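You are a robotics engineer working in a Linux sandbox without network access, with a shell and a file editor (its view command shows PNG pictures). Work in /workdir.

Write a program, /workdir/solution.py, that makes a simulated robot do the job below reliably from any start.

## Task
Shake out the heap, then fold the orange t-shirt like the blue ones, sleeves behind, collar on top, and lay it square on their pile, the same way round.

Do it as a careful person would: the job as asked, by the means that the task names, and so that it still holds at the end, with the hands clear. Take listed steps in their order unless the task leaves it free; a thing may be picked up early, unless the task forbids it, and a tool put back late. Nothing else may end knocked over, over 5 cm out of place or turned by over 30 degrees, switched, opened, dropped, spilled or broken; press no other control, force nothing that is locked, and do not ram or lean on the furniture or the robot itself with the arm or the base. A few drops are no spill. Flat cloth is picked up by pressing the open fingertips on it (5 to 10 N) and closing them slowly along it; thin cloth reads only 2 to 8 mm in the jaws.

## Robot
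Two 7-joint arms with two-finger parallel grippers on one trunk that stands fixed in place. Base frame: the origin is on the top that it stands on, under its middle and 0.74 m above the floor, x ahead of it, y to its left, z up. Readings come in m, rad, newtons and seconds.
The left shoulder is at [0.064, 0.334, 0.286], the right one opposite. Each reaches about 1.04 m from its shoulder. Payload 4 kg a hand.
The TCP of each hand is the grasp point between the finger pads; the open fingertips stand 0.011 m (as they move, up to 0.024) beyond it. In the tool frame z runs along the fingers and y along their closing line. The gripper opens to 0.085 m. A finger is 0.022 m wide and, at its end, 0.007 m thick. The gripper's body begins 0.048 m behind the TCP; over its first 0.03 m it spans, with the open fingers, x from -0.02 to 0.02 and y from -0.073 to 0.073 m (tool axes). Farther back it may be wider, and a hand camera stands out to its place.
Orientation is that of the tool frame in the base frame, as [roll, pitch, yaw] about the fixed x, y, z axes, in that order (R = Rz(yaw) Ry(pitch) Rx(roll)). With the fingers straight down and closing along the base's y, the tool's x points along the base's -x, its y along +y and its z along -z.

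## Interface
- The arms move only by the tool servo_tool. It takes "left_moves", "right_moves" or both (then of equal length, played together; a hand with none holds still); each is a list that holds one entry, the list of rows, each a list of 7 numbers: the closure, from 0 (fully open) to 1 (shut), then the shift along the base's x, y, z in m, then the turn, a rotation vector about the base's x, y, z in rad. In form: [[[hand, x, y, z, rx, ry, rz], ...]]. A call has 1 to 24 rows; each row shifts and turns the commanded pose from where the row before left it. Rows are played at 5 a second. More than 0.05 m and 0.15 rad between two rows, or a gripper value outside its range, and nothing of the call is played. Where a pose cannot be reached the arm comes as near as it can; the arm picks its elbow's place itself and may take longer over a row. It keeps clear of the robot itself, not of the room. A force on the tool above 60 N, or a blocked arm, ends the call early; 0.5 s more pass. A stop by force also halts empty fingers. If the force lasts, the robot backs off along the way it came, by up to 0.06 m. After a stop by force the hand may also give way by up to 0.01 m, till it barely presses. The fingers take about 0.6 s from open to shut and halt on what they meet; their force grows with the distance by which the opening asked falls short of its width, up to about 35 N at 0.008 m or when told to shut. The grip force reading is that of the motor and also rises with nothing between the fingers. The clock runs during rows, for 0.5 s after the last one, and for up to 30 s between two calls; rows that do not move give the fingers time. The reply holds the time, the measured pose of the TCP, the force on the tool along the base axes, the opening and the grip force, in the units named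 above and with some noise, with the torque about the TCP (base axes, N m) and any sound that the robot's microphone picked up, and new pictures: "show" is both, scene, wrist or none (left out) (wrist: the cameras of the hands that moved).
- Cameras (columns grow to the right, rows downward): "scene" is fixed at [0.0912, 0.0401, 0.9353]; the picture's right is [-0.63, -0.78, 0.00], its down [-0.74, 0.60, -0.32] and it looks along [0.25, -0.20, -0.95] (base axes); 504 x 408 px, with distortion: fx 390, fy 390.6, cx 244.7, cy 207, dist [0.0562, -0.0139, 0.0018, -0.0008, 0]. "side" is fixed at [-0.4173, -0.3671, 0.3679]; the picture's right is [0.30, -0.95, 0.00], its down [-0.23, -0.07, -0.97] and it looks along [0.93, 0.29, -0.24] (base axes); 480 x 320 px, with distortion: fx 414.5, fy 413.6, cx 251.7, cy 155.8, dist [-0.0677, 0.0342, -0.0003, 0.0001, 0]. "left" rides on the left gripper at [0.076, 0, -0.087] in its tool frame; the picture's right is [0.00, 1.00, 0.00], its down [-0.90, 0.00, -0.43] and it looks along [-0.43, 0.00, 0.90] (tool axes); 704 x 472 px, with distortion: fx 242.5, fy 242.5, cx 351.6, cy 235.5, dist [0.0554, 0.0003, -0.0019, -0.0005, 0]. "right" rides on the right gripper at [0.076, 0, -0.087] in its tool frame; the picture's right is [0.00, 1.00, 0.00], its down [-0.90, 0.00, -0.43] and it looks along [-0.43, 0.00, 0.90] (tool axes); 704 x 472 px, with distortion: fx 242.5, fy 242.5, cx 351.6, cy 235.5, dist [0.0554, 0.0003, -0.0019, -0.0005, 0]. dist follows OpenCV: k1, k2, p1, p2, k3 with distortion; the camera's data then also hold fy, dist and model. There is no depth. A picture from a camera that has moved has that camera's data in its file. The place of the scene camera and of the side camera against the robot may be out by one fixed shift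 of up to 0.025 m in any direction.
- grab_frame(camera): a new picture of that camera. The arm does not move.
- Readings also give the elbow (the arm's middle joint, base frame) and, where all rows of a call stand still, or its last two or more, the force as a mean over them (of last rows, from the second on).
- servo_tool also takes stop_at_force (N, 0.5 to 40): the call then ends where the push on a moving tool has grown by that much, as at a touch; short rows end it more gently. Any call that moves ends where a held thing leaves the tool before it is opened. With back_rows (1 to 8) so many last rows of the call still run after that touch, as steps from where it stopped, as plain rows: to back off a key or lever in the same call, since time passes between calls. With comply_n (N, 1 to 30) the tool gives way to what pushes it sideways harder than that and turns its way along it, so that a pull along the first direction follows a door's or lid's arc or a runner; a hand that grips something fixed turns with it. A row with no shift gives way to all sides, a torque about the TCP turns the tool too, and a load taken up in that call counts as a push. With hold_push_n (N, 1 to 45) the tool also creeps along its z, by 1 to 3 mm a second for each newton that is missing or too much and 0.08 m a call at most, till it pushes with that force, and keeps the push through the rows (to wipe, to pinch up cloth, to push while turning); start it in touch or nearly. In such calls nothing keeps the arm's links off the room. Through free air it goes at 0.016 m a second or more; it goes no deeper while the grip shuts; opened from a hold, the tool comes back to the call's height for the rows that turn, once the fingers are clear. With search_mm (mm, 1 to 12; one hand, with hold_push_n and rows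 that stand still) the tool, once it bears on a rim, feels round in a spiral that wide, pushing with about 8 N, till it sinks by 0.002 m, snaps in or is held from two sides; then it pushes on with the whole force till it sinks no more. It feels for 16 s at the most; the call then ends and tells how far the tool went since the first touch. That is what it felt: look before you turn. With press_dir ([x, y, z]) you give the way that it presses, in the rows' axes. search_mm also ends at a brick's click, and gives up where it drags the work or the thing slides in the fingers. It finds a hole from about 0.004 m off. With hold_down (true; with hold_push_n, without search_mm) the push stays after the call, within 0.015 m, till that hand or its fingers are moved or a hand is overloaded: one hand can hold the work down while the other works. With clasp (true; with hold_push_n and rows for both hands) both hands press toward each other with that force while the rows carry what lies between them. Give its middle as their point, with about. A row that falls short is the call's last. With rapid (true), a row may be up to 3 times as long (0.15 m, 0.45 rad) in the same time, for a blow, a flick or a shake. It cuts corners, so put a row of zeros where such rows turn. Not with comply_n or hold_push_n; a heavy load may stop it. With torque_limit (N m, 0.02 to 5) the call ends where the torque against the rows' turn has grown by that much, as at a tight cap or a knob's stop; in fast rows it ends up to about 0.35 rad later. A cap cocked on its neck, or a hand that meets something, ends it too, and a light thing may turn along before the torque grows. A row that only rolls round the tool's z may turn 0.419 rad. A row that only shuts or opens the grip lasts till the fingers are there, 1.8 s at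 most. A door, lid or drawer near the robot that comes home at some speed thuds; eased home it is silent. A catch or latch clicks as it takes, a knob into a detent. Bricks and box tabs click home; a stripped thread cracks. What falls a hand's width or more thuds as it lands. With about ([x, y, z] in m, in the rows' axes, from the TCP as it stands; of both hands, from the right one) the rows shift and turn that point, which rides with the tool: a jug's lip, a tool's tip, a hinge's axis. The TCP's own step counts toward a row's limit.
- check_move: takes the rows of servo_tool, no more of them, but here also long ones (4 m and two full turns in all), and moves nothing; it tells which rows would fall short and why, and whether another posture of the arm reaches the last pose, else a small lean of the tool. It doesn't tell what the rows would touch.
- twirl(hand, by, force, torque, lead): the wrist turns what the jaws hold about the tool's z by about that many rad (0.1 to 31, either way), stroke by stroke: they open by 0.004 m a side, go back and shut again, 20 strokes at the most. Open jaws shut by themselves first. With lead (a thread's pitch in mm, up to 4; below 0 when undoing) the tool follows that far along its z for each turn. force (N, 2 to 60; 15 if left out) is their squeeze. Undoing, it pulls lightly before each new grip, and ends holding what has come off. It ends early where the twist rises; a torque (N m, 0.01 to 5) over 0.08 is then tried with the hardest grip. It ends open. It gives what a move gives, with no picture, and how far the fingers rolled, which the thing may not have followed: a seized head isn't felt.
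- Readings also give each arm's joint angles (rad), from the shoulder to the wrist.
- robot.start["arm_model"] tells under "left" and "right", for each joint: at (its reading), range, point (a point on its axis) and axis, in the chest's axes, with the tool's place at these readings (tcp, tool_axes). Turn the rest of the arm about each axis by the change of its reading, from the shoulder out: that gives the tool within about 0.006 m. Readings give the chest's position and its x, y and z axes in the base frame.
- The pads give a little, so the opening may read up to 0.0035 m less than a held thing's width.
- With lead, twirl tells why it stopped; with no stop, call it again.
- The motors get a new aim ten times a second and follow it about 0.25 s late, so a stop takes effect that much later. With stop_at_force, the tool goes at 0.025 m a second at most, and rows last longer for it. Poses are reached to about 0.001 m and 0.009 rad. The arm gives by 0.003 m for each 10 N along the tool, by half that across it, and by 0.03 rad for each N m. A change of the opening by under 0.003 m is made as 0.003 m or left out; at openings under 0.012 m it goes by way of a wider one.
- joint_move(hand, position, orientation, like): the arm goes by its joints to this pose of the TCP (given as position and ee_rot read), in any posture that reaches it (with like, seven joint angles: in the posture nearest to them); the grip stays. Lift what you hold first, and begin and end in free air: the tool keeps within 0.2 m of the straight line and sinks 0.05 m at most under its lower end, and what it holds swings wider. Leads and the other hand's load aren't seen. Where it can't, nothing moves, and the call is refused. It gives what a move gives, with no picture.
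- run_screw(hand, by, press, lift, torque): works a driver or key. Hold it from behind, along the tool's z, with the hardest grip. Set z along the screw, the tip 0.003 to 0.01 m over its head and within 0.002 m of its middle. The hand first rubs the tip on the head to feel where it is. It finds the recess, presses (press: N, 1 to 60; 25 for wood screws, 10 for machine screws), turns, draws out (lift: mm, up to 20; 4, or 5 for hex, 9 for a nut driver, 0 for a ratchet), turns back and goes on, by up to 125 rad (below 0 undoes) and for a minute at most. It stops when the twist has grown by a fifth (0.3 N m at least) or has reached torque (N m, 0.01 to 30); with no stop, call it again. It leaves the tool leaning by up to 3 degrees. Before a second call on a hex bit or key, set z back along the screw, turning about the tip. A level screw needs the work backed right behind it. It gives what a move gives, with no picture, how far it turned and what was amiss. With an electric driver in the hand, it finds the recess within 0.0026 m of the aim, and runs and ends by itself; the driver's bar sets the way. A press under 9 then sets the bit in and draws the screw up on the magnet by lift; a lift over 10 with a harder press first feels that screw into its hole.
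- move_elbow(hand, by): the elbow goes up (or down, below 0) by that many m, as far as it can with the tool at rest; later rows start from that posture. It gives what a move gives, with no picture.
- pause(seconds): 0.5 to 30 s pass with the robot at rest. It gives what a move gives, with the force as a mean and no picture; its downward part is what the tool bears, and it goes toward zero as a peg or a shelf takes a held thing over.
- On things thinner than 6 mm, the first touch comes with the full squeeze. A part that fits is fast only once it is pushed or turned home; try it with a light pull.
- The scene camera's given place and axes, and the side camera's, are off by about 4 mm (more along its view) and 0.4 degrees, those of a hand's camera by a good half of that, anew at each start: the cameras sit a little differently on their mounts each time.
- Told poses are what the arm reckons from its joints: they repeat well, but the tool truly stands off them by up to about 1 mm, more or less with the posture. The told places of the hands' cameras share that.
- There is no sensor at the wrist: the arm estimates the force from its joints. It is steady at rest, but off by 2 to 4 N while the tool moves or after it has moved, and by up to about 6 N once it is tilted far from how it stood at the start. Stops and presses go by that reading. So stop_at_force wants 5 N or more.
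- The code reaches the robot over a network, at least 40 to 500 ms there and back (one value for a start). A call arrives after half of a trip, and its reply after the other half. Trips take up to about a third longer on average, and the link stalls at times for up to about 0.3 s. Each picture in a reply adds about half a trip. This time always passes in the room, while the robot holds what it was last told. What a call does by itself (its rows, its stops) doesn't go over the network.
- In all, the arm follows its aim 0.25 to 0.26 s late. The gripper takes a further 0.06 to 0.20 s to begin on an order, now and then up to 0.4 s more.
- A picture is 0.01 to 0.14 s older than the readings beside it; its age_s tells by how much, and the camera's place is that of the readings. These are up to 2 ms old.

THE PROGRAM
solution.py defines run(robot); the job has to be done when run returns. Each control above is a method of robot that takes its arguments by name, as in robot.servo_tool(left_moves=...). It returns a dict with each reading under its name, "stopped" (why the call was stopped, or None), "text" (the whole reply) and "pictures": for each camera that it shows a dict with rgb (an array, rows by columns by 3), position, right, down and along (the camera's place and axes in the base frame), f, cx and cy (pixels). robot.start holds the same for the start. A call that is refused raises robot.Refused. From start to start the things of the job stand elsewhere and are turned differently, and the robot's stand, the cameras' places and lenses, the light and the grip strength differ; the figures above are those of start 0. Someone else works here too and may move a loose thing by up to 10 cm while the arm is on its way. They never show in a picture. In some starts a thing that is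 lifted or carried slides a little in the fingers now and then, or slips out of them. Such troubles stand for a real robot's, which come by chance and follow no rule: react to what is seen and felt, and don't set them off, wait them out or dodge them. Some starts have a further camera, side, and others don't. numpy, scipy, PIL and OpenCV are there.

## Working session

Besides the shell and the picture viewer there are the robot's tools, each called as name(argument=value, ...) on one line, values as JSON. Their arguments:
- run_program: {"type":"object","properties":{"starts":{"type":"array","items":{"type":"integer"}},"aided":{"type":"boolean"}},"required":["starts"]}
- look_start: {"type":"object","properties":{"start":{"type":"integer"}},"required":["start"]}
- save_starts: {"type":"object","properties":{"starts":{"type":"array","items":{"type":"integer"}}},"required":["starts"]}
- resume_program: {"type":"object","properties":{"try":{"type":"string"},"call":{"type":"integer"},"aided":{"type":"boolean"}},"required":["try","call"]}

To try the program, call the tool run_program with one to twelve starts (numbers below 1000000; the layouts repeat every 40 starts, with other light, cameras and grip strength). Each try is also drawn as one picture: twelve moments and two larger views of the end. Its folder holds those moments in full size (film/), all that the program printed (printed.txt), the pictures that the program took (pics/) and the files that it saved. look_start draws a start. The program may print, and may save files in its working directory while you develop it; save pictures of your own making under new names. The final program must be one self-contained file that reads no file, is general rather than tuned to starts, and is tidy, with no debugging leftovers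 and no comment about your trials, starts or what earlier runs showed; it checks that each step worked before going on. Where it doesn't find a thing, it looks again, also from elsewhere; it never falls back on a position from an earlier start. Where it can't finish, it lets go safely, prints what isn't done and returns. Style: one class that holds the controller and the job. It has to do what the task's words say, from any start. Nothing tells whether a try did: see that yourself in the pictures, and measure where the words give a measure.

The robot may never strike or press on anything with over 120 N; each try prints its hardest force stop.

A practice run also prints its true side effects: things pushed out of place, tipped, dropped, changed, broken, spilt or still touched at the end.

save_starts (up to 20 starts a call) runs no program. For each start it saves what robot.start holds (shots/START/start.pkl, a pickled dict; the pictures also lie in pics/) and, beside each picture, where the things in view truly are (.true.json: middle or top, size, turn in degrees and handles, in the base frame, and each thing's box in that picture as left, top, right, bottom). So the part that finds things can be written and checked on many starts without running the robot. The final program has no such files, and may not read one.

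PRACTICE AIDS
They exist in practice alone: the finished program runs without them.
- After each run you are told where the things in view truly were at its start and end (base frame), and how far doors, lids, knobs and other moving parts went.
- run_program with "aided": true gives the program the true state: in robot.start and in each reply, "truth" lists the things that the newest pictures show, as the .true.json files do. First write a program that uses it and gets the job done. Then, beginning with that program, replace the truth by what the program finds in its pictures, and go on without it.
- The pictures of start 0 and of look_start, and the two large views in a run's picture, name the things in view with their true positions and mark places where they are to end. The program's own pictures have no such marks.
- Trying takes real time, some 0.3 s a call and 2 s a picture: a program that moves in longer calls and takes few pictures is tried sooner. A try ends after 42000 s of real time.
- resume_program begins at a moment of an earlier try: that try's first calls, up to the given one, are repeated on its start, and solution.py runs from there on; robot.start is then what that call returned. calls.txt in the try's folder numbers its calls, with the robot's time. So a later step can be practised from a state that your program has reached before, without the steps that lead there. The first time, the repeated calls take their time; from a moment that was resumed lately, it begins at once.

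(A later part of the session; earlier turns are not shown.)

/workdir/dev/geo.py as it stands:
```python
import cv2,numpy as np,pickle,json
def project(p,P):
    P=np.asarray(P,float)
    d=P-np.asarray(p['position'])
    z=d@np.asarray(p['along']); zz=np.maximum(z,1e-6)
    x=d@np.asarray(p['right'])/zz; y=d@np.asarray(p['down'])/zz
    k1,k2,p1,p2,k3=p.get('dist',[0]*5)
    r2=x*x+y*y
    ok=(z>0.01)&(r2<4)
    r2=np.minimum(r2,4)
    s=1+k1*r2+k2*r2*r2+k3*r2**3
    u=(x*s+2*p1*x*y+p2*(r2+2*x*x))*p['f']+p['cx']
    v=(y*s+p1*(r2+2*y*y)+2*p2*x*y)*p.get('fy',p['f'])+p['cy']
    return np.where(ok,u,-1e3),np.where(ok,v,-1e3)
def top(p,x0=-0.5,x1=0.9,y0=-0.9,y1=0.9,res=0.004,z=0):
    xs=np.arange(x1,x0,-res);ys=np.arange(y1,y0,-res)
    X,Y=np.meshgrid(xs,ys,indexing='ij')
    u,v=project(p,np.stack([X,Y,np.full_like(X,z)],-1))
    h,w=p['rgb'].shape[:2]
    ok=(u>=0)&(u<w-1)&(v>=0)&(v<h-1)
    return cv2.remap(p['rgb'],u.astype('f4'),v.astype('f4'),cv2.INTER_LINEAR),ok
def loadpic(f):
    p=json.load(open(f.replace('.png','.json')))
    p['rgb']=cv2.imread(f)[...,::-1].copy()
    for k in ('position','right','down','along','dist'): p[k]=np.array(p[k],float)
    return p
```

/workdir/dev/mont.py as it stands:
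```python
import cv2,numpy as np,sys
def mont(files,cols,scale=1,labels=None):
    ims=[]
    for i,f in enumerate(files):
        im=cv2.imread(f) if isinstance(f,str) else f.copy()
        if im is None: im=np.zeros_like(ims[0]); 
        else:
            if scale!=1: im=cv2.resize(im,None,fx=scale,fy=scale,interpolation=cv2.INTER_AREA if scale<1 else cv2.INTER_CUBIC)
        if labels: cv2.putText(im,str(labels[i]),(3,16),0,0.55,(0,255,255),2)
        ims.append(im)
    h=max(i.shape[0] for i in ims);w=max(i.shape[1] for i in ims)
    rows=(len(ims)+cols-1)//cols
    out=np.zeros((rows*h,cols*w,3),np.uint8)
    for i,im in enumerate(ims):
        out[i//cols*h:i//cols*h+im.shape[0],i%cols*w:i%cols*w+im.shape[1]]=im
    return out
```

run_program(starts=[2,5,10,13,17,24,25,30,32,33,34,64], aided=true)

```text
start 2: the program ran to its end; ended at 83 s after 35 calls; force stops 2, the hardest at 79 N; side effects: none; picture: runs/005_start2/film.png
truly, at the start (base frame, m): orange t-shirt middle [0.349, 0.042, 0.028], its own corners (two of the hem, then the upper outer ends) [[0.284, 0.043, 0.002], [0.334, -0.034, 0.002], [0.37, -0.052, 0.001], [0.286, 0.11, 0.001]], the middle of its top edge [0.451, 0.046, 0.002], 20% lying open; folded blue t-shirt middle [0.437, 0.457, 0.031], turned 91.0 degrees; folded blue t-shirt middle [0.438, 0.466, 0.01], turned 88.0 degrees
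truly, at the end (base frame, m): orange t-shirt middle [0.473, 0.014, 0.019], its own corners (two of the hem, then the upper outer ends) [[0.511, -0.185, 0.013], [0.489, -0.166, 0.008], [0.465, -0.012, 0.026], [0.534, -0.039, 0.032]], the middle of its top edge [0.508, 0.149, 0.016], 24% lying open; folded blue t-shirt middle [0.437, 0.457, 0.031], turned 91.0 degrees; folded blue t-shirt middle [0.438, 0.466, 0.01], turned 88.0 degrees

start 5: the program ran to its end; ended at 114 s after 36 calls; force stops 1, the hardest at 78 N; side effects: none; picture: runs/005_start5/film.png
truly, at the start (base frame, m): orange t-shirt middle [0.355, -0.02, 0.028], its own corners (two of the hem, then the upper outer ends) [[0.334, -0.082, 0.002], [0.423, -0.057, 0.002], [0.451, -0.029, 0.001], [0.271, -0.06, 0.001]], the middle of its top edge [0.382, 0.079, 0.002], 20% lying open; folded blue t-shirt middle [0.425, 0.386, 0.031], turned 82.0 degrees; folded blue t-shirt middle [0.428, 0.4, 0.01], turned 79.0 degrees
truly, at the end (base frame, m): orange t-shirt middle [0.498, -0.088, 0.017], its own corners (two of the hem, then the upper outer ends) [[0.417, -0.195, 0.021], [0.499, -0.253, 0.012], [0.428, -0.012, 0.001], [0.374, -0.055, 0.001]], the middle of its top edge [0.547, 0.053, 0.009], 33% lying open; folded blue t-shirt middle [0.425, 0.386, 0.031], turned 82.0 degrees; folded blue t-shirt middle [0.428, 0.4, 0.01], turned 79.0 degrees

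start 10: the program ran to its end; ended at 95 s after 35 calls; force stops 0; side effects: none; picture: runs/005_start10/film.png
truly, at the start (base frame, m): orange t-shirt middle [0.367, -0.068, 0.028], its own corners (two of the hem, then the upper outer ends) [[0.416, -0.112, 0.002], [0.428, -0.021, 0.002], [0.413, 0.016, 0.001], [0.37, -0.161, 0.001]], the middle of its top edge [0.287, -0.005, 0.002], 21% lying open; folded blue t-shirt middle [0.445, 0.266, 0.031], turned 87.0 degrees; folded blue t-shirt middle [0.446, 0.278, 0.01], turned 84.0 degrees
truly, at the end (base frame, m): orange t-shirt middle [0.556, -0.067, 0.012], its own corners (two of the hem, then the upper outer ends) [[0.574, 0.121, 0.008], [0.583, 0.101, 0.001], [0.66, -0.126, -0.053], [0.501, 0.002, 0.041]], the middle of its top edge [0.567, -0.213, 0.034], 31% lying open; folded blue t-shirt middle [0.445, 0.266, 0.031], turned 87.0 degrees; folded blue t-shirt middle [0.446, 0.278, 0.01], turned 84.0 degrees

start 13: the program ran to its end; ended at 86 s after 35 calls; force stops 0; side effects: none; picture: runs/005_start13/film.png
truly, at the start (base frame, m): orange t-shirt middle [0.248, -0.122, 0.027], its own corners (two of the hem, then the upper outer ends) [[0.244, -0.132, 0.001], [0.288, -0.093, 0.001], [0.319, -0.067, 0.002], [0.179, -0.182, 0.001]], the middle of its top edge [0.355, -0.111, 0.003], 24% lying open
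truly, at the end (base frame, m): orange t-shirt middle [0.374, -0.155, 0.013], its own corners (two of the hem, then the upper outer ends) [[0.369, 0.048, 0.01], [0.447, 0.014, 0.002], [0.304, -0.253, 0.004], [0.184, -0.241, 0.01]], the middle of its top edge [0.421, -0.279, 0.002], 44% lying open; folded blue t-shirt middle [0.328, 0.241, 0.031], turned 109.0 degrees; folded blue t-shirt middle [0.326, 0.246, 0.01], turned 106.0 degrees

start 17: the program ran to its end; ended at 87 s after 34 calls; force stops 0; side effects: none; picture: runs/005_start17/film.png
truly, at the start (base frame, m): orange t-shirt middle [0.369, 0.035, 0.028], its own corners (two of the hem, then the upper outer ends) [[0.429, 0.008, 0.002], [0.413, 0.098, 0.002], [0.387, 0.129, 0.001], [0.401, -0.053, 0.001]], the middle of its top edge [0.274, 0.07, 0.002], 20% lying open; folded blue t-shirt middle [0.435, 0.353, 0.031], turned 92.0 degrees; folded blue t-shirt middle [0.435, 0.36, 0.01], turned 90.0 degrees
truly, at the end (base frame, m): orange t-shirt middle [0.54, -0.032, 0.021], its own corners (two of the hem, then the upper outer ends) [[0.515, -0.141, 0.036], [0.543, 0.118, 0.008], [0.469, 0.079, 0.001], [0.516, -0.169, 0.009]], the middle of its top edge [0.483, -0.068, 0.017], 23% lying open; folded blue t-shirt middle [0.435, 0.353, 0.031], turned 92.0 degrees; folded blue t-shirt middle [0.435, 0.36, 0.01], turned 90.0 degrees

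start 24: the program ran to its end; ended at 114 s after 34 calls; force stops 0; side effects: none; picture: runs/005_start24/film.png
truly, at the start (base frame, m): orange t-shirt middle [0.349, -0.047, 0.027], its own corners (two of the hem, then the upper outer ends) [[0.339, -0.043, 0.001], [0.375, -0.089, 0.001], [0.399, -0.122, 0.002], [0.295, 0.027, 0.001]], the middle of its top edge [0.352, -0.154, 0.003], 24% lying open; folded blue t-shirt middle [0.436, 0.283, 0.031], turned 103.0 degrees; folded blue t-shirt middle [0.434, 0.285, 0.01], turned 100.0 degrees
truly, at the end (base frame, m): orange t-shirt middle [0.383, -0.104, 0.007], its own corners (two of the hem, then the upper outer ends) [[0.518, -0.218, 0.012], [0.538, 0.043, 0.002], [0.279, -0.007, 0.001], [0.312, -0.28, 0.001]], the middle of its top edge [0.197, -0.121, 0.002], 75% lying open; folded blue t-shirt middle [0.436, 0.283, 0.031], turned 103.0 degrees; folded blue t-shirt middle [0.434, 0.285, 0.01], turned 100.0 degrees

start 25: the program ran to its end; ended at 102 s after 46 calls; force stops 0; side effects: none; picture: runs/005_start25/film.png
truly, at the start (base frame, m): orange t-shirt middle [0.269, -0.116, 0.028], its own corners (two of the hem, then the upper outer ends) [[0.327, -0.146, 0.002], [0.316, -0.055, 0.002], [0.292, -0.023, 0.001], [0.295, -0.205, 0.001]], the middle of its top edge [0.176, -0.075, 0.002], 20% lying open
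truly, at the end (base frame, m): orange t-shirt middle [0.397, -0.101, 0.012], its own corners (two of the hem, then the upper outer ends) [[0.388, -0.28, 0.015], [0.392, -0.308, 0.001], [0.356, 0.022, 0.001], [0.267, -0.037, 0.001]], the middle of its top edge [0.451, 0.07, 0.013], 41% lying open; folded blue t-shirt middle [0.324, 0.222, 0.031], turned 94.0 degrees; folded blue t-shirt middle [0.322, 0.228, 0.01], turned 92.0 degrees

start 30: the program ran to its end; ended at 73 s after 35 calls; force stops 3, the hardest at 87 N; side effects: none; picture: runs/005_start30/film.png
truly, at the start (base frame, m): orange t-shirt middle [0.362, -0.07, 0.028], its own corners (two of the hem, then the upper outer ends) [[0.379, -0.134, 0.002], [0.438, -0.063, 0.002], [0.446, -0.024, 0.001], [0.315, -0.151, 0.001]], the middle of its top edge [0.328, 0.026, 0.002], 20% lying open; folded blue t-shirt middle [0.426, 0.311, 0.031], turned 74.0 degrees; folded blue t-shirt middle [0.431, 0.319, 0.01], turned 71.0 degrees
truly, at the end (base frame, m): orange t-shirt middle [0.472, -0.053, 0.015], its own corners (two of the hem, then the upper outer ends) [[0.493, -0.265, 0.008], [0.486, -0.252, 0.002], [0.425, 0.068, 0.001], [0.359, 0.003, 0.002]], the middle of its top edge [0.51, 0.115, 0.015], 37% lying open; folded blue t-shirt middle [0.426, 0.311, 0.031], turned 74.0 degrees

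start 32: the program ran to its end; ended at 138 s after 45 calls; force stops 0; side effects: none; picture: runs/005_start32/film.png
truly, at the start (base frame, m): orange t-shirt middle [0.371, -0.108, 0.028], its own corners (two of the hem, then the upper outer ends) [[0.434, -0.09, 0.002], [0.363, -0.031, 0.002], [0.323, -0.024, 0.001], [0.452, -0.154, 0.001]], the middle of its top edge [0.275, -0.143, 0.002], 20% lying open; folded blue t-shirt middle [0.427, 0.242, 0.031], turned 84.0 degrees; folded blue t-shirt middle [0.429, 0.256, 0.01], turned 81.0 degrees
truly, at the end (base frame, m): orange t-shirt middle [0.386, -0.127, 0.006], its own corners (two of the hem, then the upper outer ends) [[0.524, -0.247, 0.019], [0.534, 0.026, 0.019], [0.264, 0.095, 0.014], [0.296, -0.349, 0.003]], the middle of its top edge [0.208, -0.135, 0.002], 80% lying open; folded blue t-shirt middle [0.427, 0.242, 0.031], turned 84.0 degrees; folded blue t-shirt middle [0.429, 0.256, 0.01], turned 81.0 degrees

start 33: the program ran to its end; ended at 82 s after 35 calls; force stops 0; side effects: none; picture: runs/005_start33/film.png
truly, at the start (base frame, m): orange t-shirt middle [0.364, -0.07, 0.028], its own corners (two of the hem, then the upper outer ends) [[0.398, -0.126, 0.002], [0.437, -0.043, 0.002], [0.433, -0.003, 0.001], [0.34, -0.16, 0.001]], the middle of its top edge [0.307, 0.014, 0.002], 21% lying open; folded blue t-shirt middle [0.423, 0.319, 0.031], turned 99.0 degrees; folded blue t-shirt middle [0.42, 0.321, 0.01], turned 97.0 degrees
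truly, at the end (base frame, m): orange t-shirt middle [0.53, -0.117, 0.015], its own corners (two of the hem, then the upper outer ends) [[0.574, 0.049, 0.002], [0.587, 0.041, 0.008], [0.594, -0.169, 0.017], [0.56, -0.048, 0.03]], the middle of its top edge [0.54, -0.219, 0.022], 28% lying open; folded blue t-shirt middle [0.423, 0.319, 0.031], turned 99.0 degrees; folded blue t-shirt middle [0.42, 0.321, 0.01], turned 97.0 degrees

start 34: the program ran to its end; ended at 122 s after 45 calls; force stops 1, the hardest at 74 N; side effects: none; picture: runs/005_start34/film.png
truly, at the start (base frame, m): orange t-shirt middle [0.299, 0.089, 0.028], its own corners (two of the hem, then the upper outer ends) [[0.235, 0.075, 0.002], [0.302, 0.012, 0.002], [0.341, 0.002, 0.001], [0.222, 0.141, 0.001]], the middle of its top edge [0.397, 0.117, 0.002], 20% lying open; folded blue t-shirt middle [0.369, 0.449, 0.031], turned 65.0 degrees; folded blue t-shirt middle [0.375, 0.45, 0.01], turned 63.0 degrees
truly, at the end (base frame, m): orange t-shirt middle [0.321, 0.047, 0.006], its own corners (two of the hem, then the upper outer ends) [[0.48, -0.098, 0.034], [0.468, 0.192, 0.026], [0.198, 0.178, 0.023], [0.22, -0.175, 0.007]], the middle of its top edge [0.133, 0.047, 0.003], 82% lying open; folded blue t-shirt middle [0.369, 0.449, 0.031], turned 65.0 degrees; folded blue t-shirt middle [0.375, 0.45, 0.01], turned 63.0 degrees

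start 64: the program ran to its end; ended at 110 s after 46 calls; force stops 0; side effects: none; picture: runs/005_start64/film.png
truly, at the start (base frame, m): orange t-shirt middle [0.349, -0.047, 0.027], its own corners (two of the hem, then the upper outer ends) [[0.339, -0.043, 0.001], [0.375, -0.089, 0.001], [0.399, -0.122, 0.002], [0.295, 0.027, 0.001]], the middle of its top edge [0.352, -0.154, 0.003], 24% lying open; folded blue t-shirt middle [0.436, 0.283, 0.031], turned 103.0 degrees; folded blue t-shirt middle [0.434, 0.285, 0.01], turned 100.0 degrees
truly, at the end (base frame, m): orange t-shirt middle [0.484, -0.092, 0.011], its own corners (two of the hem, then the upper outer ends) [[0.517, 0.021, 0.013], [0.514, 0.041, 0.012], [0.413, -0.166, 0.011], [0.3, -0.128, 0.004]], the middle of its top edge [0.503, -0.276, 0.002], 45% lying open; folded blue t-shirt middle [0.436, 0.283, 0.031], turned 103.0 degrees; folded blue t-shirt middle [0.434, 0.285, 0.01], turned 100.0 degrees
```

```bash
cd /workdir; ls runs/005_start10; cut -c1-220 runs/005_start10/log.txt
```

```text
calls.txt
film
film.png
hist.pkl
log.txt
m01_heap.png
m02_rope.png
m03_diam.png
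m04_flat.png
pics
printed.txt
solution.py
posture left [-0.32 -0.06  0.    1.78  0.    1.42  0.32] [-0.272, -0.065, 0.052, 1.782, 0.003, 1.424, 0.328] 6.9
posture right [-0.42 -0.04  0.    1.76  0.    1.42  0.42] [-0.599, -0.031, -0.168, 1.752, -0.007, 1.421, 0.429] 13.6
   truth {'own_corners': [[0.416, -0.112, 0.002], [0.428, -0.021, 0.002], [0.413, 0.016, 0.001], [0.37, -0.161, 0.001]], 'neck': [0.287, -0.005, 0.002], 'lies_open': 0.21, 'top_z': 0.073}
[18.4 / 54s] looked heap l [0.3297, 0.42, 0.3501] F[-0.7, -0.3, -0.3] w0.0851 r [0.4273, -0.0684, 0.42] F[0.6, 0.0, -1.4] w0.0851
[30.6 / 495s] pinched l [0.3297, 0.42, 0.3501] F[-0.5, -0.4, -0.1] w0.0851 r [0.2933, 0.0047, 0.0249] F[0.8, -0.4, -1.3] w0.0063
   truth {'own_corners': [[0.416, -0.112, 0.002], [0.428, -0.021, 0.002], [0.409, 0.018, 0.001], [0.37, -0.161, 0.001]], 'neck': [0.295, 0.001, 0.009], 'lies_open': 0.2, 'top_z': 0.073}
[36.5 / 767s] hung l [0.3298, 0.4199, 0.3501] F[-0.6, -0.1, -0.2] w0.0851 r [0.3594, 0.0325, 0.5409] F[0.3, -1.4, -1.1] w0.0063
   truth {'own_corners': [[0.381, 0.009, 0.154], [0.395, -0.021, 0.191], [0.375, 0.042, 0.391], [0.355, 0.032, 0.312]], 'neck': [0.363, 0.03, 0.525], 'lies_open': 0.09, 'top_z': 0.559}
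[41.3 / 998s] rope l [0.4202, 0.1821, 0.2996] F[-0.4, 0.1, -0.3] w0.0851 r [0.3595, -0.2781, 0.0493] F[0.6, -0.2, 0.0] w0.0063
   truth {'own_corners': [[0.353, -0.024, 0.002], [0.385, -0.031, 0.013], [0.38, -0.18, 0.023], [0.317, -0.126, 0.033]], 'neck': [0.362, -0.282, 0.034], 'lies_open': 0.23, 'top_z': 0.07}
span 0.23092908241618004
[50.2 / 1651s] pinched l [0.3699, -0.0491, 0.0277] F[-1.4, 0.3, 7.4] w0.0085 r [0.36, -0.2778, 0.05] F[0.5, -0.1, -0.5] w0.0063
   truth {'own_corners': [[0.372, -0.025, 0.001], [0.384, -0.027, 0.019], [0.38, -0.18, 0.023], [0.317, -0.126, 0.034]], 'neck': [0.363, -0.282, 0.034], 'lies_open': 0.21, 'top_z': 0.069}
[53.9 / 1968s] hang l [0.2209, 0.0552, 0.3472] F[-0.6, 0.0, -1.2] w0.0081 r [0.2196, -0.1921, 0.3503] F[0.5, -0.9, -1.0] w0.0063
[56.7 / 2110s] shaken l [0.2193, 0.0553, 0.3191] F[-1.8, 0.6, -1.3] w0.0081 r [0.2203, -0.1904, 0.3201] F[1.1, -0.7, -1.6] w0.0063
   truth {'own_corners': [[0.22, 0.077, 0.284], [0.23, 0.079, 0.311], [0.254, -0.079, 0.274], [0.167, -0.037, 0.279]], 'neck': [0.223, -0.194, 0.304], 'lies_open': 0.2, 'top_z': 0.339}
[61.8 / 2347s] laid l [0.515, 0.0553, 0.1005] F[-1.4, 1.0, -0.5] w0.0403 r [0.5153, -0.1911, 0.1005] F[1.8, -0.1, -0.2] w0.04
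   truth {'own_corners': [[0.512, 0.079, 0.002], [0.528, 0.079, 0.026], [0.585, -0.076, 0.018], [0.45, -0.041, 0.035]], 'neck': [0.528, -0.205, 0.045], 'lies_open': 0.27, 'top_z': 0.069}
[67.1 / 2378s] looked diam l [0.3311, 0.4186, 0.35] F[0.4, 0.5, 0.3] w0.0851 r [0.4352, -0.0679, 0.4194] F[0.7, 0.3, -0.9] w0.0851
depth [0.014 0.002 0.025 0.025]
pair (0, 1) 0.009910724535485131
  SHORT left [0.504 0.058 0.12 ] [0.476  0.1515 0.1617] [-0.038, 0.574, -0.616, 1.702, 0.33, 0.969, 0.777]
  SHORT right [0.513 0.063 0.12 ] [0.5015 0.0253 0.176 ] [0.665, 0.686, 0.03, 1.299, -0.075, 1.121, 0.091]
  stopped: stopped in row 1 (left hand): the arm was blocked (hand on the other arm); the commanded pose is now the measured one
  text: ['stops so far: 1']
  SHORT left [0.504 0.058 0.026] [0.4758 0.1505 0.1617] [-0.052, 0.572, -0.623, 1.709, 0.316, 0.955, 0.785]
  SHORT right [0.513 0.063 0.026] [0.5001 0.0265 0.1751] [0.654, 0.677, 0.017, 1.321, -0.084, 1.093, 0.108]
  text: ['stops so far: 1']
  SHORT left [0.504 0.058 0.026] [0.495  0.1295 0.0995] [-0.229, 0.902, -1.037, 1.689, 0.789, 0.998, 0.585]
  SHORT right [0.513 0.063 0.026] [0.5073 0.0215 0.1192] [0.62, 0.73, -0.01, 1.422, -0.08, 0.911, 0.192]
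[73.1 / 2394s] pinched l [0.495, 0.1295, 0.0995] F[8.3, 32.4, -3.5] w0.0 r [0.5073, 0.0215, 0.1192] F[-9.3, -33.4, 2.4] w0.0
   truth {'own_corners': [[0.512, 0.079, 0.002], [0.528, 0.079, 0.026], [0.585, -0.076, 0.018], [0.45, -0.041, 0.035]], 'neck': [0.528, -0.205, 0.045], 'lies_open': 0.27, 'top_z': 0.069}
  stopped: stopped in row 1 (left hand): the arm was blocked (hand on the other arm); the commanded pose is now the measured one
  text: ['stops so far: 2']
  SHORT left [0.15  0.054 0.45 ] [0.4953 0.1297 0.0994] [-0.244, 0.906, -1.04, 1.691, 0.778, 0.986, 0.597]
  SHORT right [ 0.15 -0.19  0.45] [0.5076 0.0228 0.1201] [0.606, 0.724, -0.023, 1.435, -0.089, 0.89, 0.208]
[74.7 / 2404s] hang l [0.4953, 0.1297, 0.0994] F[0.7, 1.4, 0.3] w0.0 r [0.5076, 0.0228, 0.1201] F[0.7, -0.7, -1.1] w0.0
  text: ['stops so far: 2']
[79.6 / 2419s] shaken l [0.1491, 0.0549, 0.4211] F[-0.9, 0.4, 0.6] w0.0 r [0.15, -0.192, 0.4194] F[1.2, -0.6, -0.4] w0.0
   truth {'own_corners': [[0.512, 0.079, 0.002], [0.528, 0.079, 0.026], [0.585, -0.076, 0.018], [0.45, -0.041, 0.035]], 'neck': [0.528, -0.205, 0.045], 'lies_open': 0.27, 'top_z': 0.069}
  text: ['stops so far: 2']
[90.8 / 2702s] laid l [0.5443, 0.0545, 0.0986] F[-1.8, -0.9, 0.4] w0.0403 r [0.5444, -0.1902, 0.0999] F[1.0, -1.3, -0.6] w0.04
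  text: ['stops so far: 2']
  text: ['stops so far: 2']
   truth {'own_corners': [[0.574, 0.121, 0.008], [0.583, 0.101, 0.001], [0.66, -0.126, -0.053], [0.501, 0.002, 0.041]], 'neck': [0.567, -0.213, 0.034], 'lies_open': 0.31, 'top_z': 0.06}
[94.6 / 2763s] looked flat l [0.33, 0.4203, 0.3502] F[0.1, -0.2, -0.8] w0.0851 r [0.4148, -0.0684, 0.4197] F[0.8, 0.0, -0.3] w0.0851
```

```bash
cd /workdir/dev; python3 -c "
from mont import *
import glob
f=[];l=[]
for s in [2,5,10,13,17,24,25,30,32,33,34,64]:
    d=sorted(glob.glob(f'../runs/005_start{s}/m0*.png'))[1:]
    d+=[None]*(4-len(d))
    for k in d:
        f.append(cv2.imread(k)[80:400,210:560] if k else np.zeros((320,350,3),'u1')); l.append(f'{s}')
cv2.imwrite('../v/a.png',mont(f,8,0.68,l))
"; cd ..; grep -h -E "stopped" runs/005_start*/log.txt | cut -c1-130 | sed 's/row [0-9]*//' | sort | uniq -c
```

```text
      8   stopped: stopped in  (left hand): the arm was blocked (hand on the other arm); the commanded pose is now the measured one
      2   stopped: stopped in  (left hand): the arm was blocked; the commanded pose is now the measured one
      1   stopped: stopped in  (left hand): the force on the tool passed its limit at 61 N (the readings are from after the stop) (ha
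      1   stopped: stopped in  (left hand): the force on the tool passed its limit at 66 N (the readings are from after the stop) (ha
      1   stopped: stopped in  (left hand): the force on the tool passed its limit at 78 N (the readings are from after the stop); t
      1   stopped: stopped in  (left hand): the force on the tool passed its limit at 87 N (the readings are from after the stop); t
      1   stopped: stopped in  (right hand): the arm was blocked; the commanded pose is now the measured one
      1   stopped: stopped in  (right hand): the force on the tool passed its limit at 63 N (the readings are from after the stop) (h
      1   stopped: stopped in  (right hand): the force on the tool passed its limit at 74 N (the readings are from after the stop); 
      1   stopped: stopped in  (right hand): the force on the tool passed its limit at 79 N (the readings are from after the stop) (h
```

View /workdir/v/a.png

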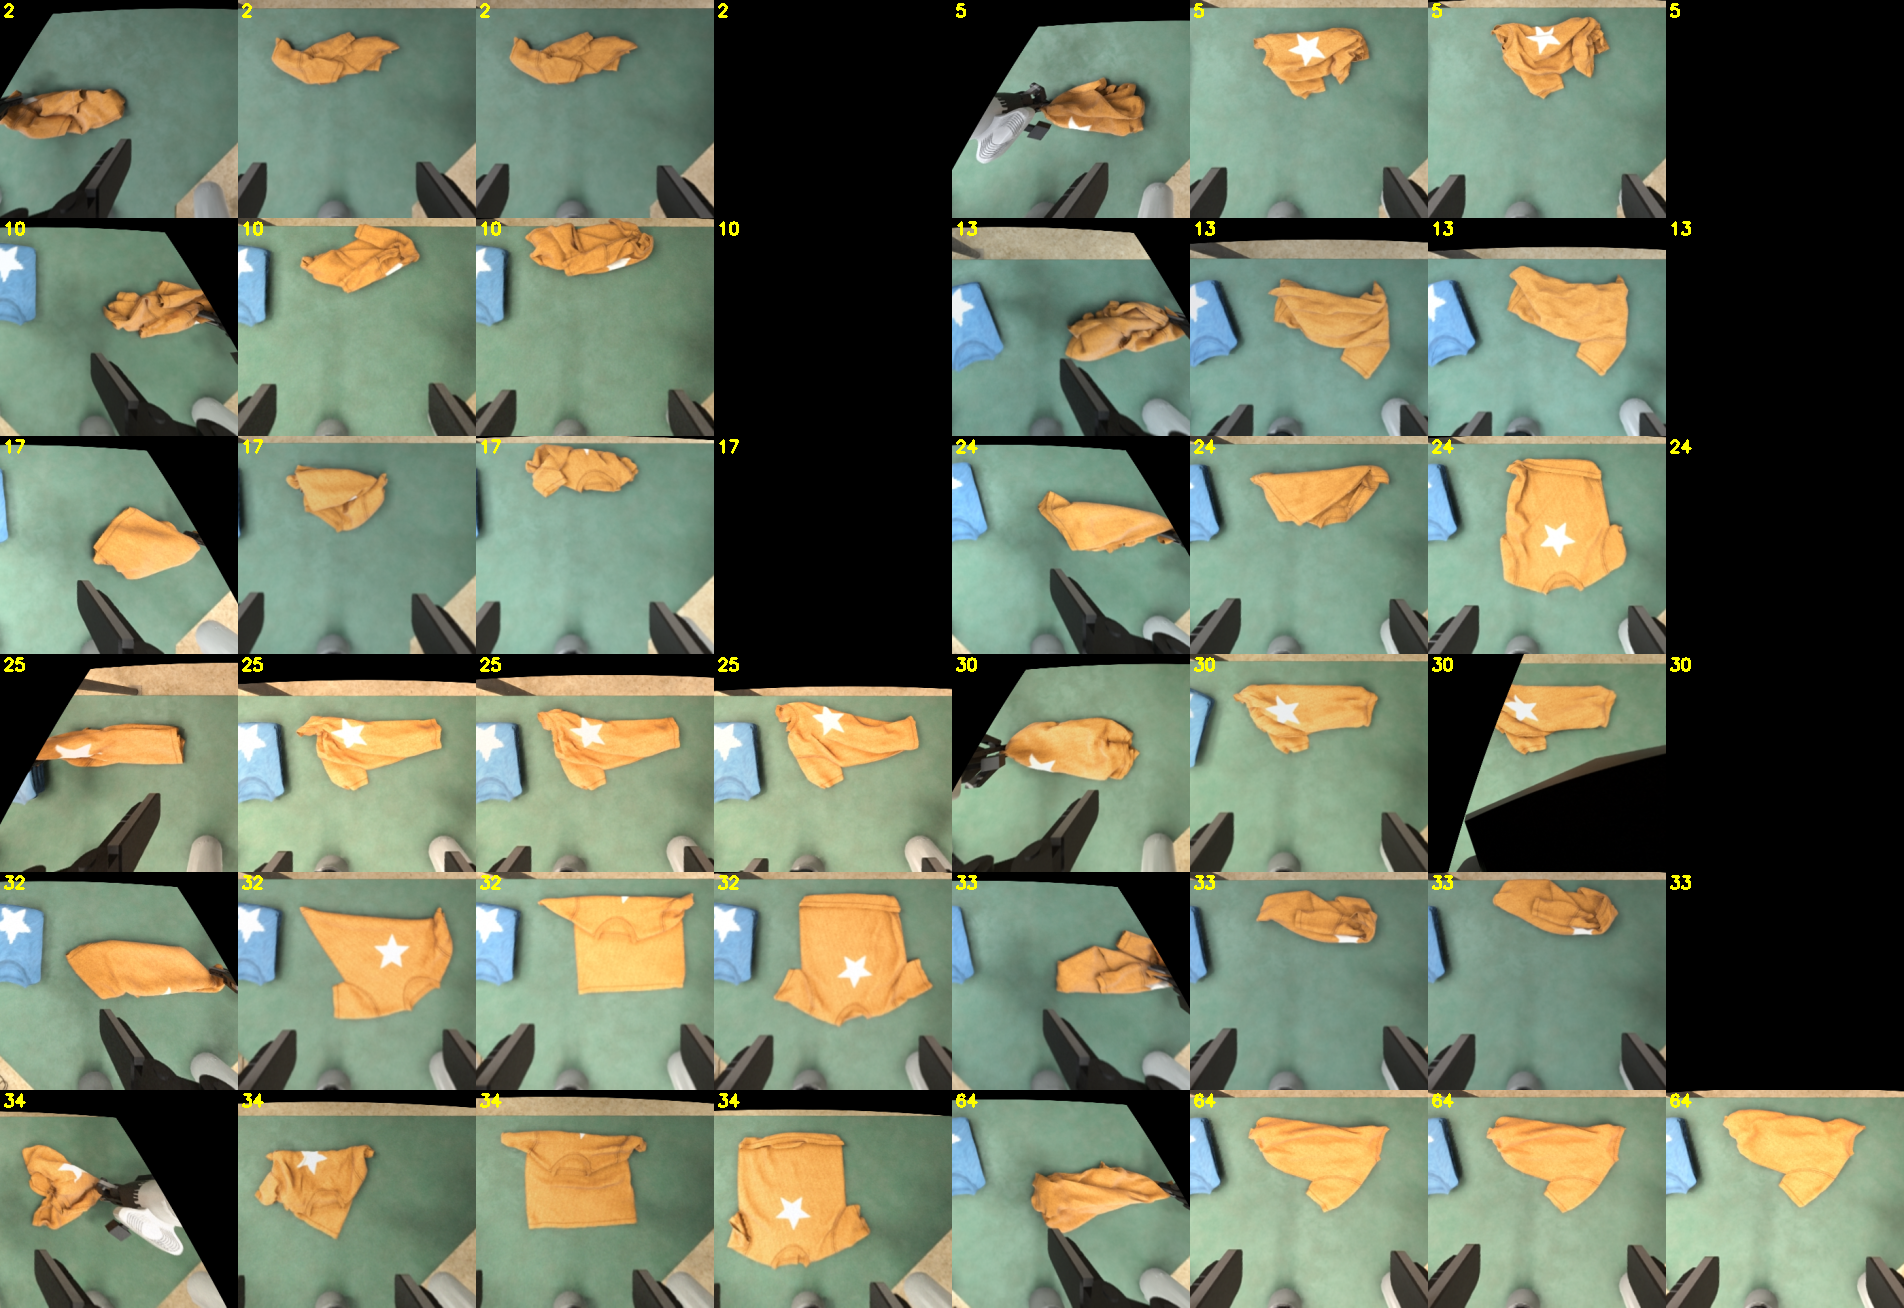

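```bash
cd /workdir/dev; ls ../runs/005_start32/pics/*.png | xargs -n1 basename | tr '\n' ' '; grep -v -E "posture|truth" ../runs/005_start32/log.txt | cut -c1-170;  grep truth ../runs/005_start32/log.txt | tail -5 | cut -c1-200; python3 - <<'E'
import pickle,numpy as np
h=pickle.load(open('../runs/005_start32/hist.pkl','rb'))
t=0
for rows,kw,r in h:
    print(len(next(iter(rows.values()))),'R' if kw else '',''.join(k[0] for k in rows),round(r['t']-t,1),end=' | ');t=r['t']
from geo import *; from mont import *
import glob
ims=[]
for s,k in ((32,-1),(34,-1)):
    p=loadpic(sorted(glob.glob(f'../runs/005_start{s}/pics/*right.png'))[k])
    cy={32:-0.13,34:0.05}[s]
    im,ok=top(p,0.08,0.62,cy-0.3,cy+0.3,res=0.0007,z=0.003); im=im[...,::-1].copy()
    for i in range(0,13): cv2.line(im,(int(i*.05/.0007),0),(int(i*.05/.0007),12),(255,255,255)); cv2.line(im,(0,int(i*.05/.0007)),(12,int(i*.05/.0007)),(255,255,255))
    ims.append(im)
cv2.imwrite('../v/a.png',mont(ims,2))
E
```

```text
000_left.png 000_right.png 000_scene.png 000_side.png 007_right.png 012_right.png 016_side.png 019_left.png 023_left.png 027_side.png 033_right.png 037_left.png 038_right.png 042_side.png 047_right.png 052_left.png 053_right.png 057_side.png 062_right.png [21.6 / 59s] looked heap l [0.3301, 0.4201, 0.35] F[-0.4, -2.3, -1.0] w0.0853 r [0.43, -0.1079, 0.4208] F[0.7, 1.4, 0.3] w0.0853
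[33.8 / 565s] pinched l [0.3301, 0.4201, 0.35] F[-0.4, -2.2, -1.2] w0.0853 r [0.465, -0.134, 0.0258] F[0.1, 0.4, 0.2] w0.0065
[40.9 / 888s] hung l [0.3301, 0.42, 0.35] F[-0.2, -2.3, -1.3] w0.0853 r [0.3602, -0.0073, 0.5404] F[0.9, -0.3, -1.1] w0.0061
[46.8 / 1153s] rope l [0.4195, 0.1421, 0.2998] F[-1.2, 0.5, -1.1] w0.0853 r [0.3606, -0.3184, 0.0504] F[0.4, 2.4, -2.4] w0.0061
span 0.384572668590515
[59.9 / 1943s] pinched l [0.3915, 0.0649, 0.0256] F[0.1, -1.3, -1.5] w0.004 r [0.3606, -0.3184, 0.0504] F[0.4, 2.4, -2.3] w0.0061
[63.5 / 2089s] hang l [0.2201, 0.092, 0.3502] F[-1.3, -1.1, -2.4] w0.004 r [0.219, -0.3077, 0.3511] F[1.0, -0.3, -2.3] w0.0061
[65.7 / 2170s] shaken l [0.2198, 0.0914, 0.32] F[0.6, -1.8, -1.5] w0.004 r [0.2204, -0.308, 0.3195] F[1.1, -0.3, -1.5] w0.0061
[71.1 / 2334s] laid l [0.5154, 0.0924, 0.1004] F[-1.4, -0.1, -1.1] w0.04 r [0.5148, -0.3076, 0.0999] F[0.4, -0.8, -1.0] w0.0403
[76.3 / 2350s] looked diam l [0.3295, 0.4195, 0.3487] F[-1.5, -0.3, 0.5] w0.0853 r [0.435, -0.1075, 0.4195] F[0.0, 0.3, 0.0] w0.0853
depth [ 0.125 -0.005 -0.002  0.019]
pair (2, 3) 0.3659744387856717
[86.4 / 2499s] pinched l [0.2307, -0.029, 0.0272] F[1.5, -1.4, 3.8] w0.0043 r [0.4765, -0.3001, 0.0274] F[0.1, 1.5, 4.7] w0.0083
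[90.9 / 2701s] hang l [0.2194, 0.0915, 0.3788] F[-0.4, -2.4, -2.8] w0.0043 r [0.2177, -0.3069, 0.378] F[1.1, 3.8, -2.3] w0.0083
[93.0 / 2773s] shaken l [0.2198, 0.092, 0.3507] F[0.7, -2.2, -0.9] w0.0043 r [0.2205, -0.3082, 0.3501] F[0.5, 3.5, -1.2] w0.0083
[99.0 / 2938s] laid l [0.5445, 0.0914, 0.0968] F[1.2, 0.4, -1.6] w0.0403 r [0.5452, -0.3099, 0.0987] F[0.7, 0.8, -1.1] w0.0403
[103.3 / 2951s] looked flat l [0.3302, 0.42, 0.3517] F[1.0, -0.1, -2.0] w0.085 r [0.4497, -0.1083, 0.42] F[0.4, 1.3, -1.2] w0.0853
depth [ 0.    -0.011 -0.     0.025]
pair (0, 1) 0.27043462921226163
[118.4 / 3176s] pinched l [0.2959, -0.0365, 0.0258] F[-0.1, -4.8, -1.1] w0.004 r [0.3214, -0.3047, 0.0262] F[-0.3, 3.2, 1.6] w0.0047
[122.9 / 3278s] hang l [0.1488, 0.0275, 0.4504] F[-0.4, -3.2, -2.1] w0.004 r [0.1497, -0.2444, 0.45] F[0.5, 3.3, -0.5] w0.0047
[125.3 / 3324s] shaken l [0.1502, 0.0273, 0.42] F[0.0, -3.9, 0.4] w0.004 r [0.1499, -0.2431, 0.4193] F[1.7, 3.8, 0.1] w0.0047
[131.7 / 3430s] laid l [0.5447, 0.0261, 0.099] F[1.2, -0.4, 0.4] w0.04 r [0.5437, -0.2439, 0.0988] F[0.6, 0.8, 0.4] w0.0396
[137.1 / 3444s] looked flat l [0.3302, 0.4196, 0.35] F[0.7, -0.5, -1.2] w0.0853 r [0.4162, -0.1087, 0.4212] F[-0.1, 0.7, 1.1] w0.085
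   truth {'own_corners': [[0.218, -0.317, 0.078], [0.241, -0.022, 0.046], [0.219, 0.114, 0.326], [0.224, -0.332, 0.337]], 'neck': [0.211, -0.122, 0.238], 'lies_open': 0.12, 'top_z': 0.355}
   truth {'own_corners': [[0.304, -0.319, 0.002], [0.277, -0.024, 0.002], [0.541, 0.091, 0.015], [0.545, -0.332, 0.016]], 'neck': [0.443, -0.129, 0.006], 'lies_open': 0.64, 'top_z': 0.03}
   truth {'own_corners': [[0.315, -0.309, 0.012], [0.284, -0.029, 0.007], [0.542, 0.092, 0.015], [0.531, -0.334, 0.016]], 'neck': [0.441, -0.128, 0.006], 'lies_open': 0.58, 'top_z': 0.029}
   truth {'own_corners': [[0.143, -0.247, 0.405], [0.14, 0.035, 0.401], [0.137, 0.023, 0.07], [0.116, -0.26, 0.101]], 'neck': [0.187, -0.127, 0.019], 'lies_open': 0.14, 'top_z': 0.419}
   truth {'own_corners': [[0.524, -0.247, 0.019], [0.534, 0.026, 0.019], [0.264, 0.095, 0.014], [0.296, -0.349, 0.003]], 'neck': [0.208, -0.135, 0.002], 'lies_open': 0.8, 'top_z': 0.032}
5 R rl 19.7 | 1  r 1.9 | 4 R r 2.4 | 10  r 9.8 | 12  r 4.6 | 4 R r 2.5 | 18  rl 5.9 | 7 R l 3.1 | 10  l 10.0 | 10  lr 3.6 | 4 R lr 2.2 | 15  lr 5.4 | 8 R rl 3.4 | 1  r 1.8 | 6 R lr 4.2 | 10  lr 5.9 | 10  lr 4.5 | 4 R lr 2.1 | 16  lr 6.0 | 7 R rl 3.2 | 1  r 1.1 | 6 R lr 4.5 | 10  lr 10.6 | 12  lr 4.5 | 4 R lr 2.4 | 18  lr 6.4 | 7 R rl 3.5 | 1  r 1.9 | 
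```

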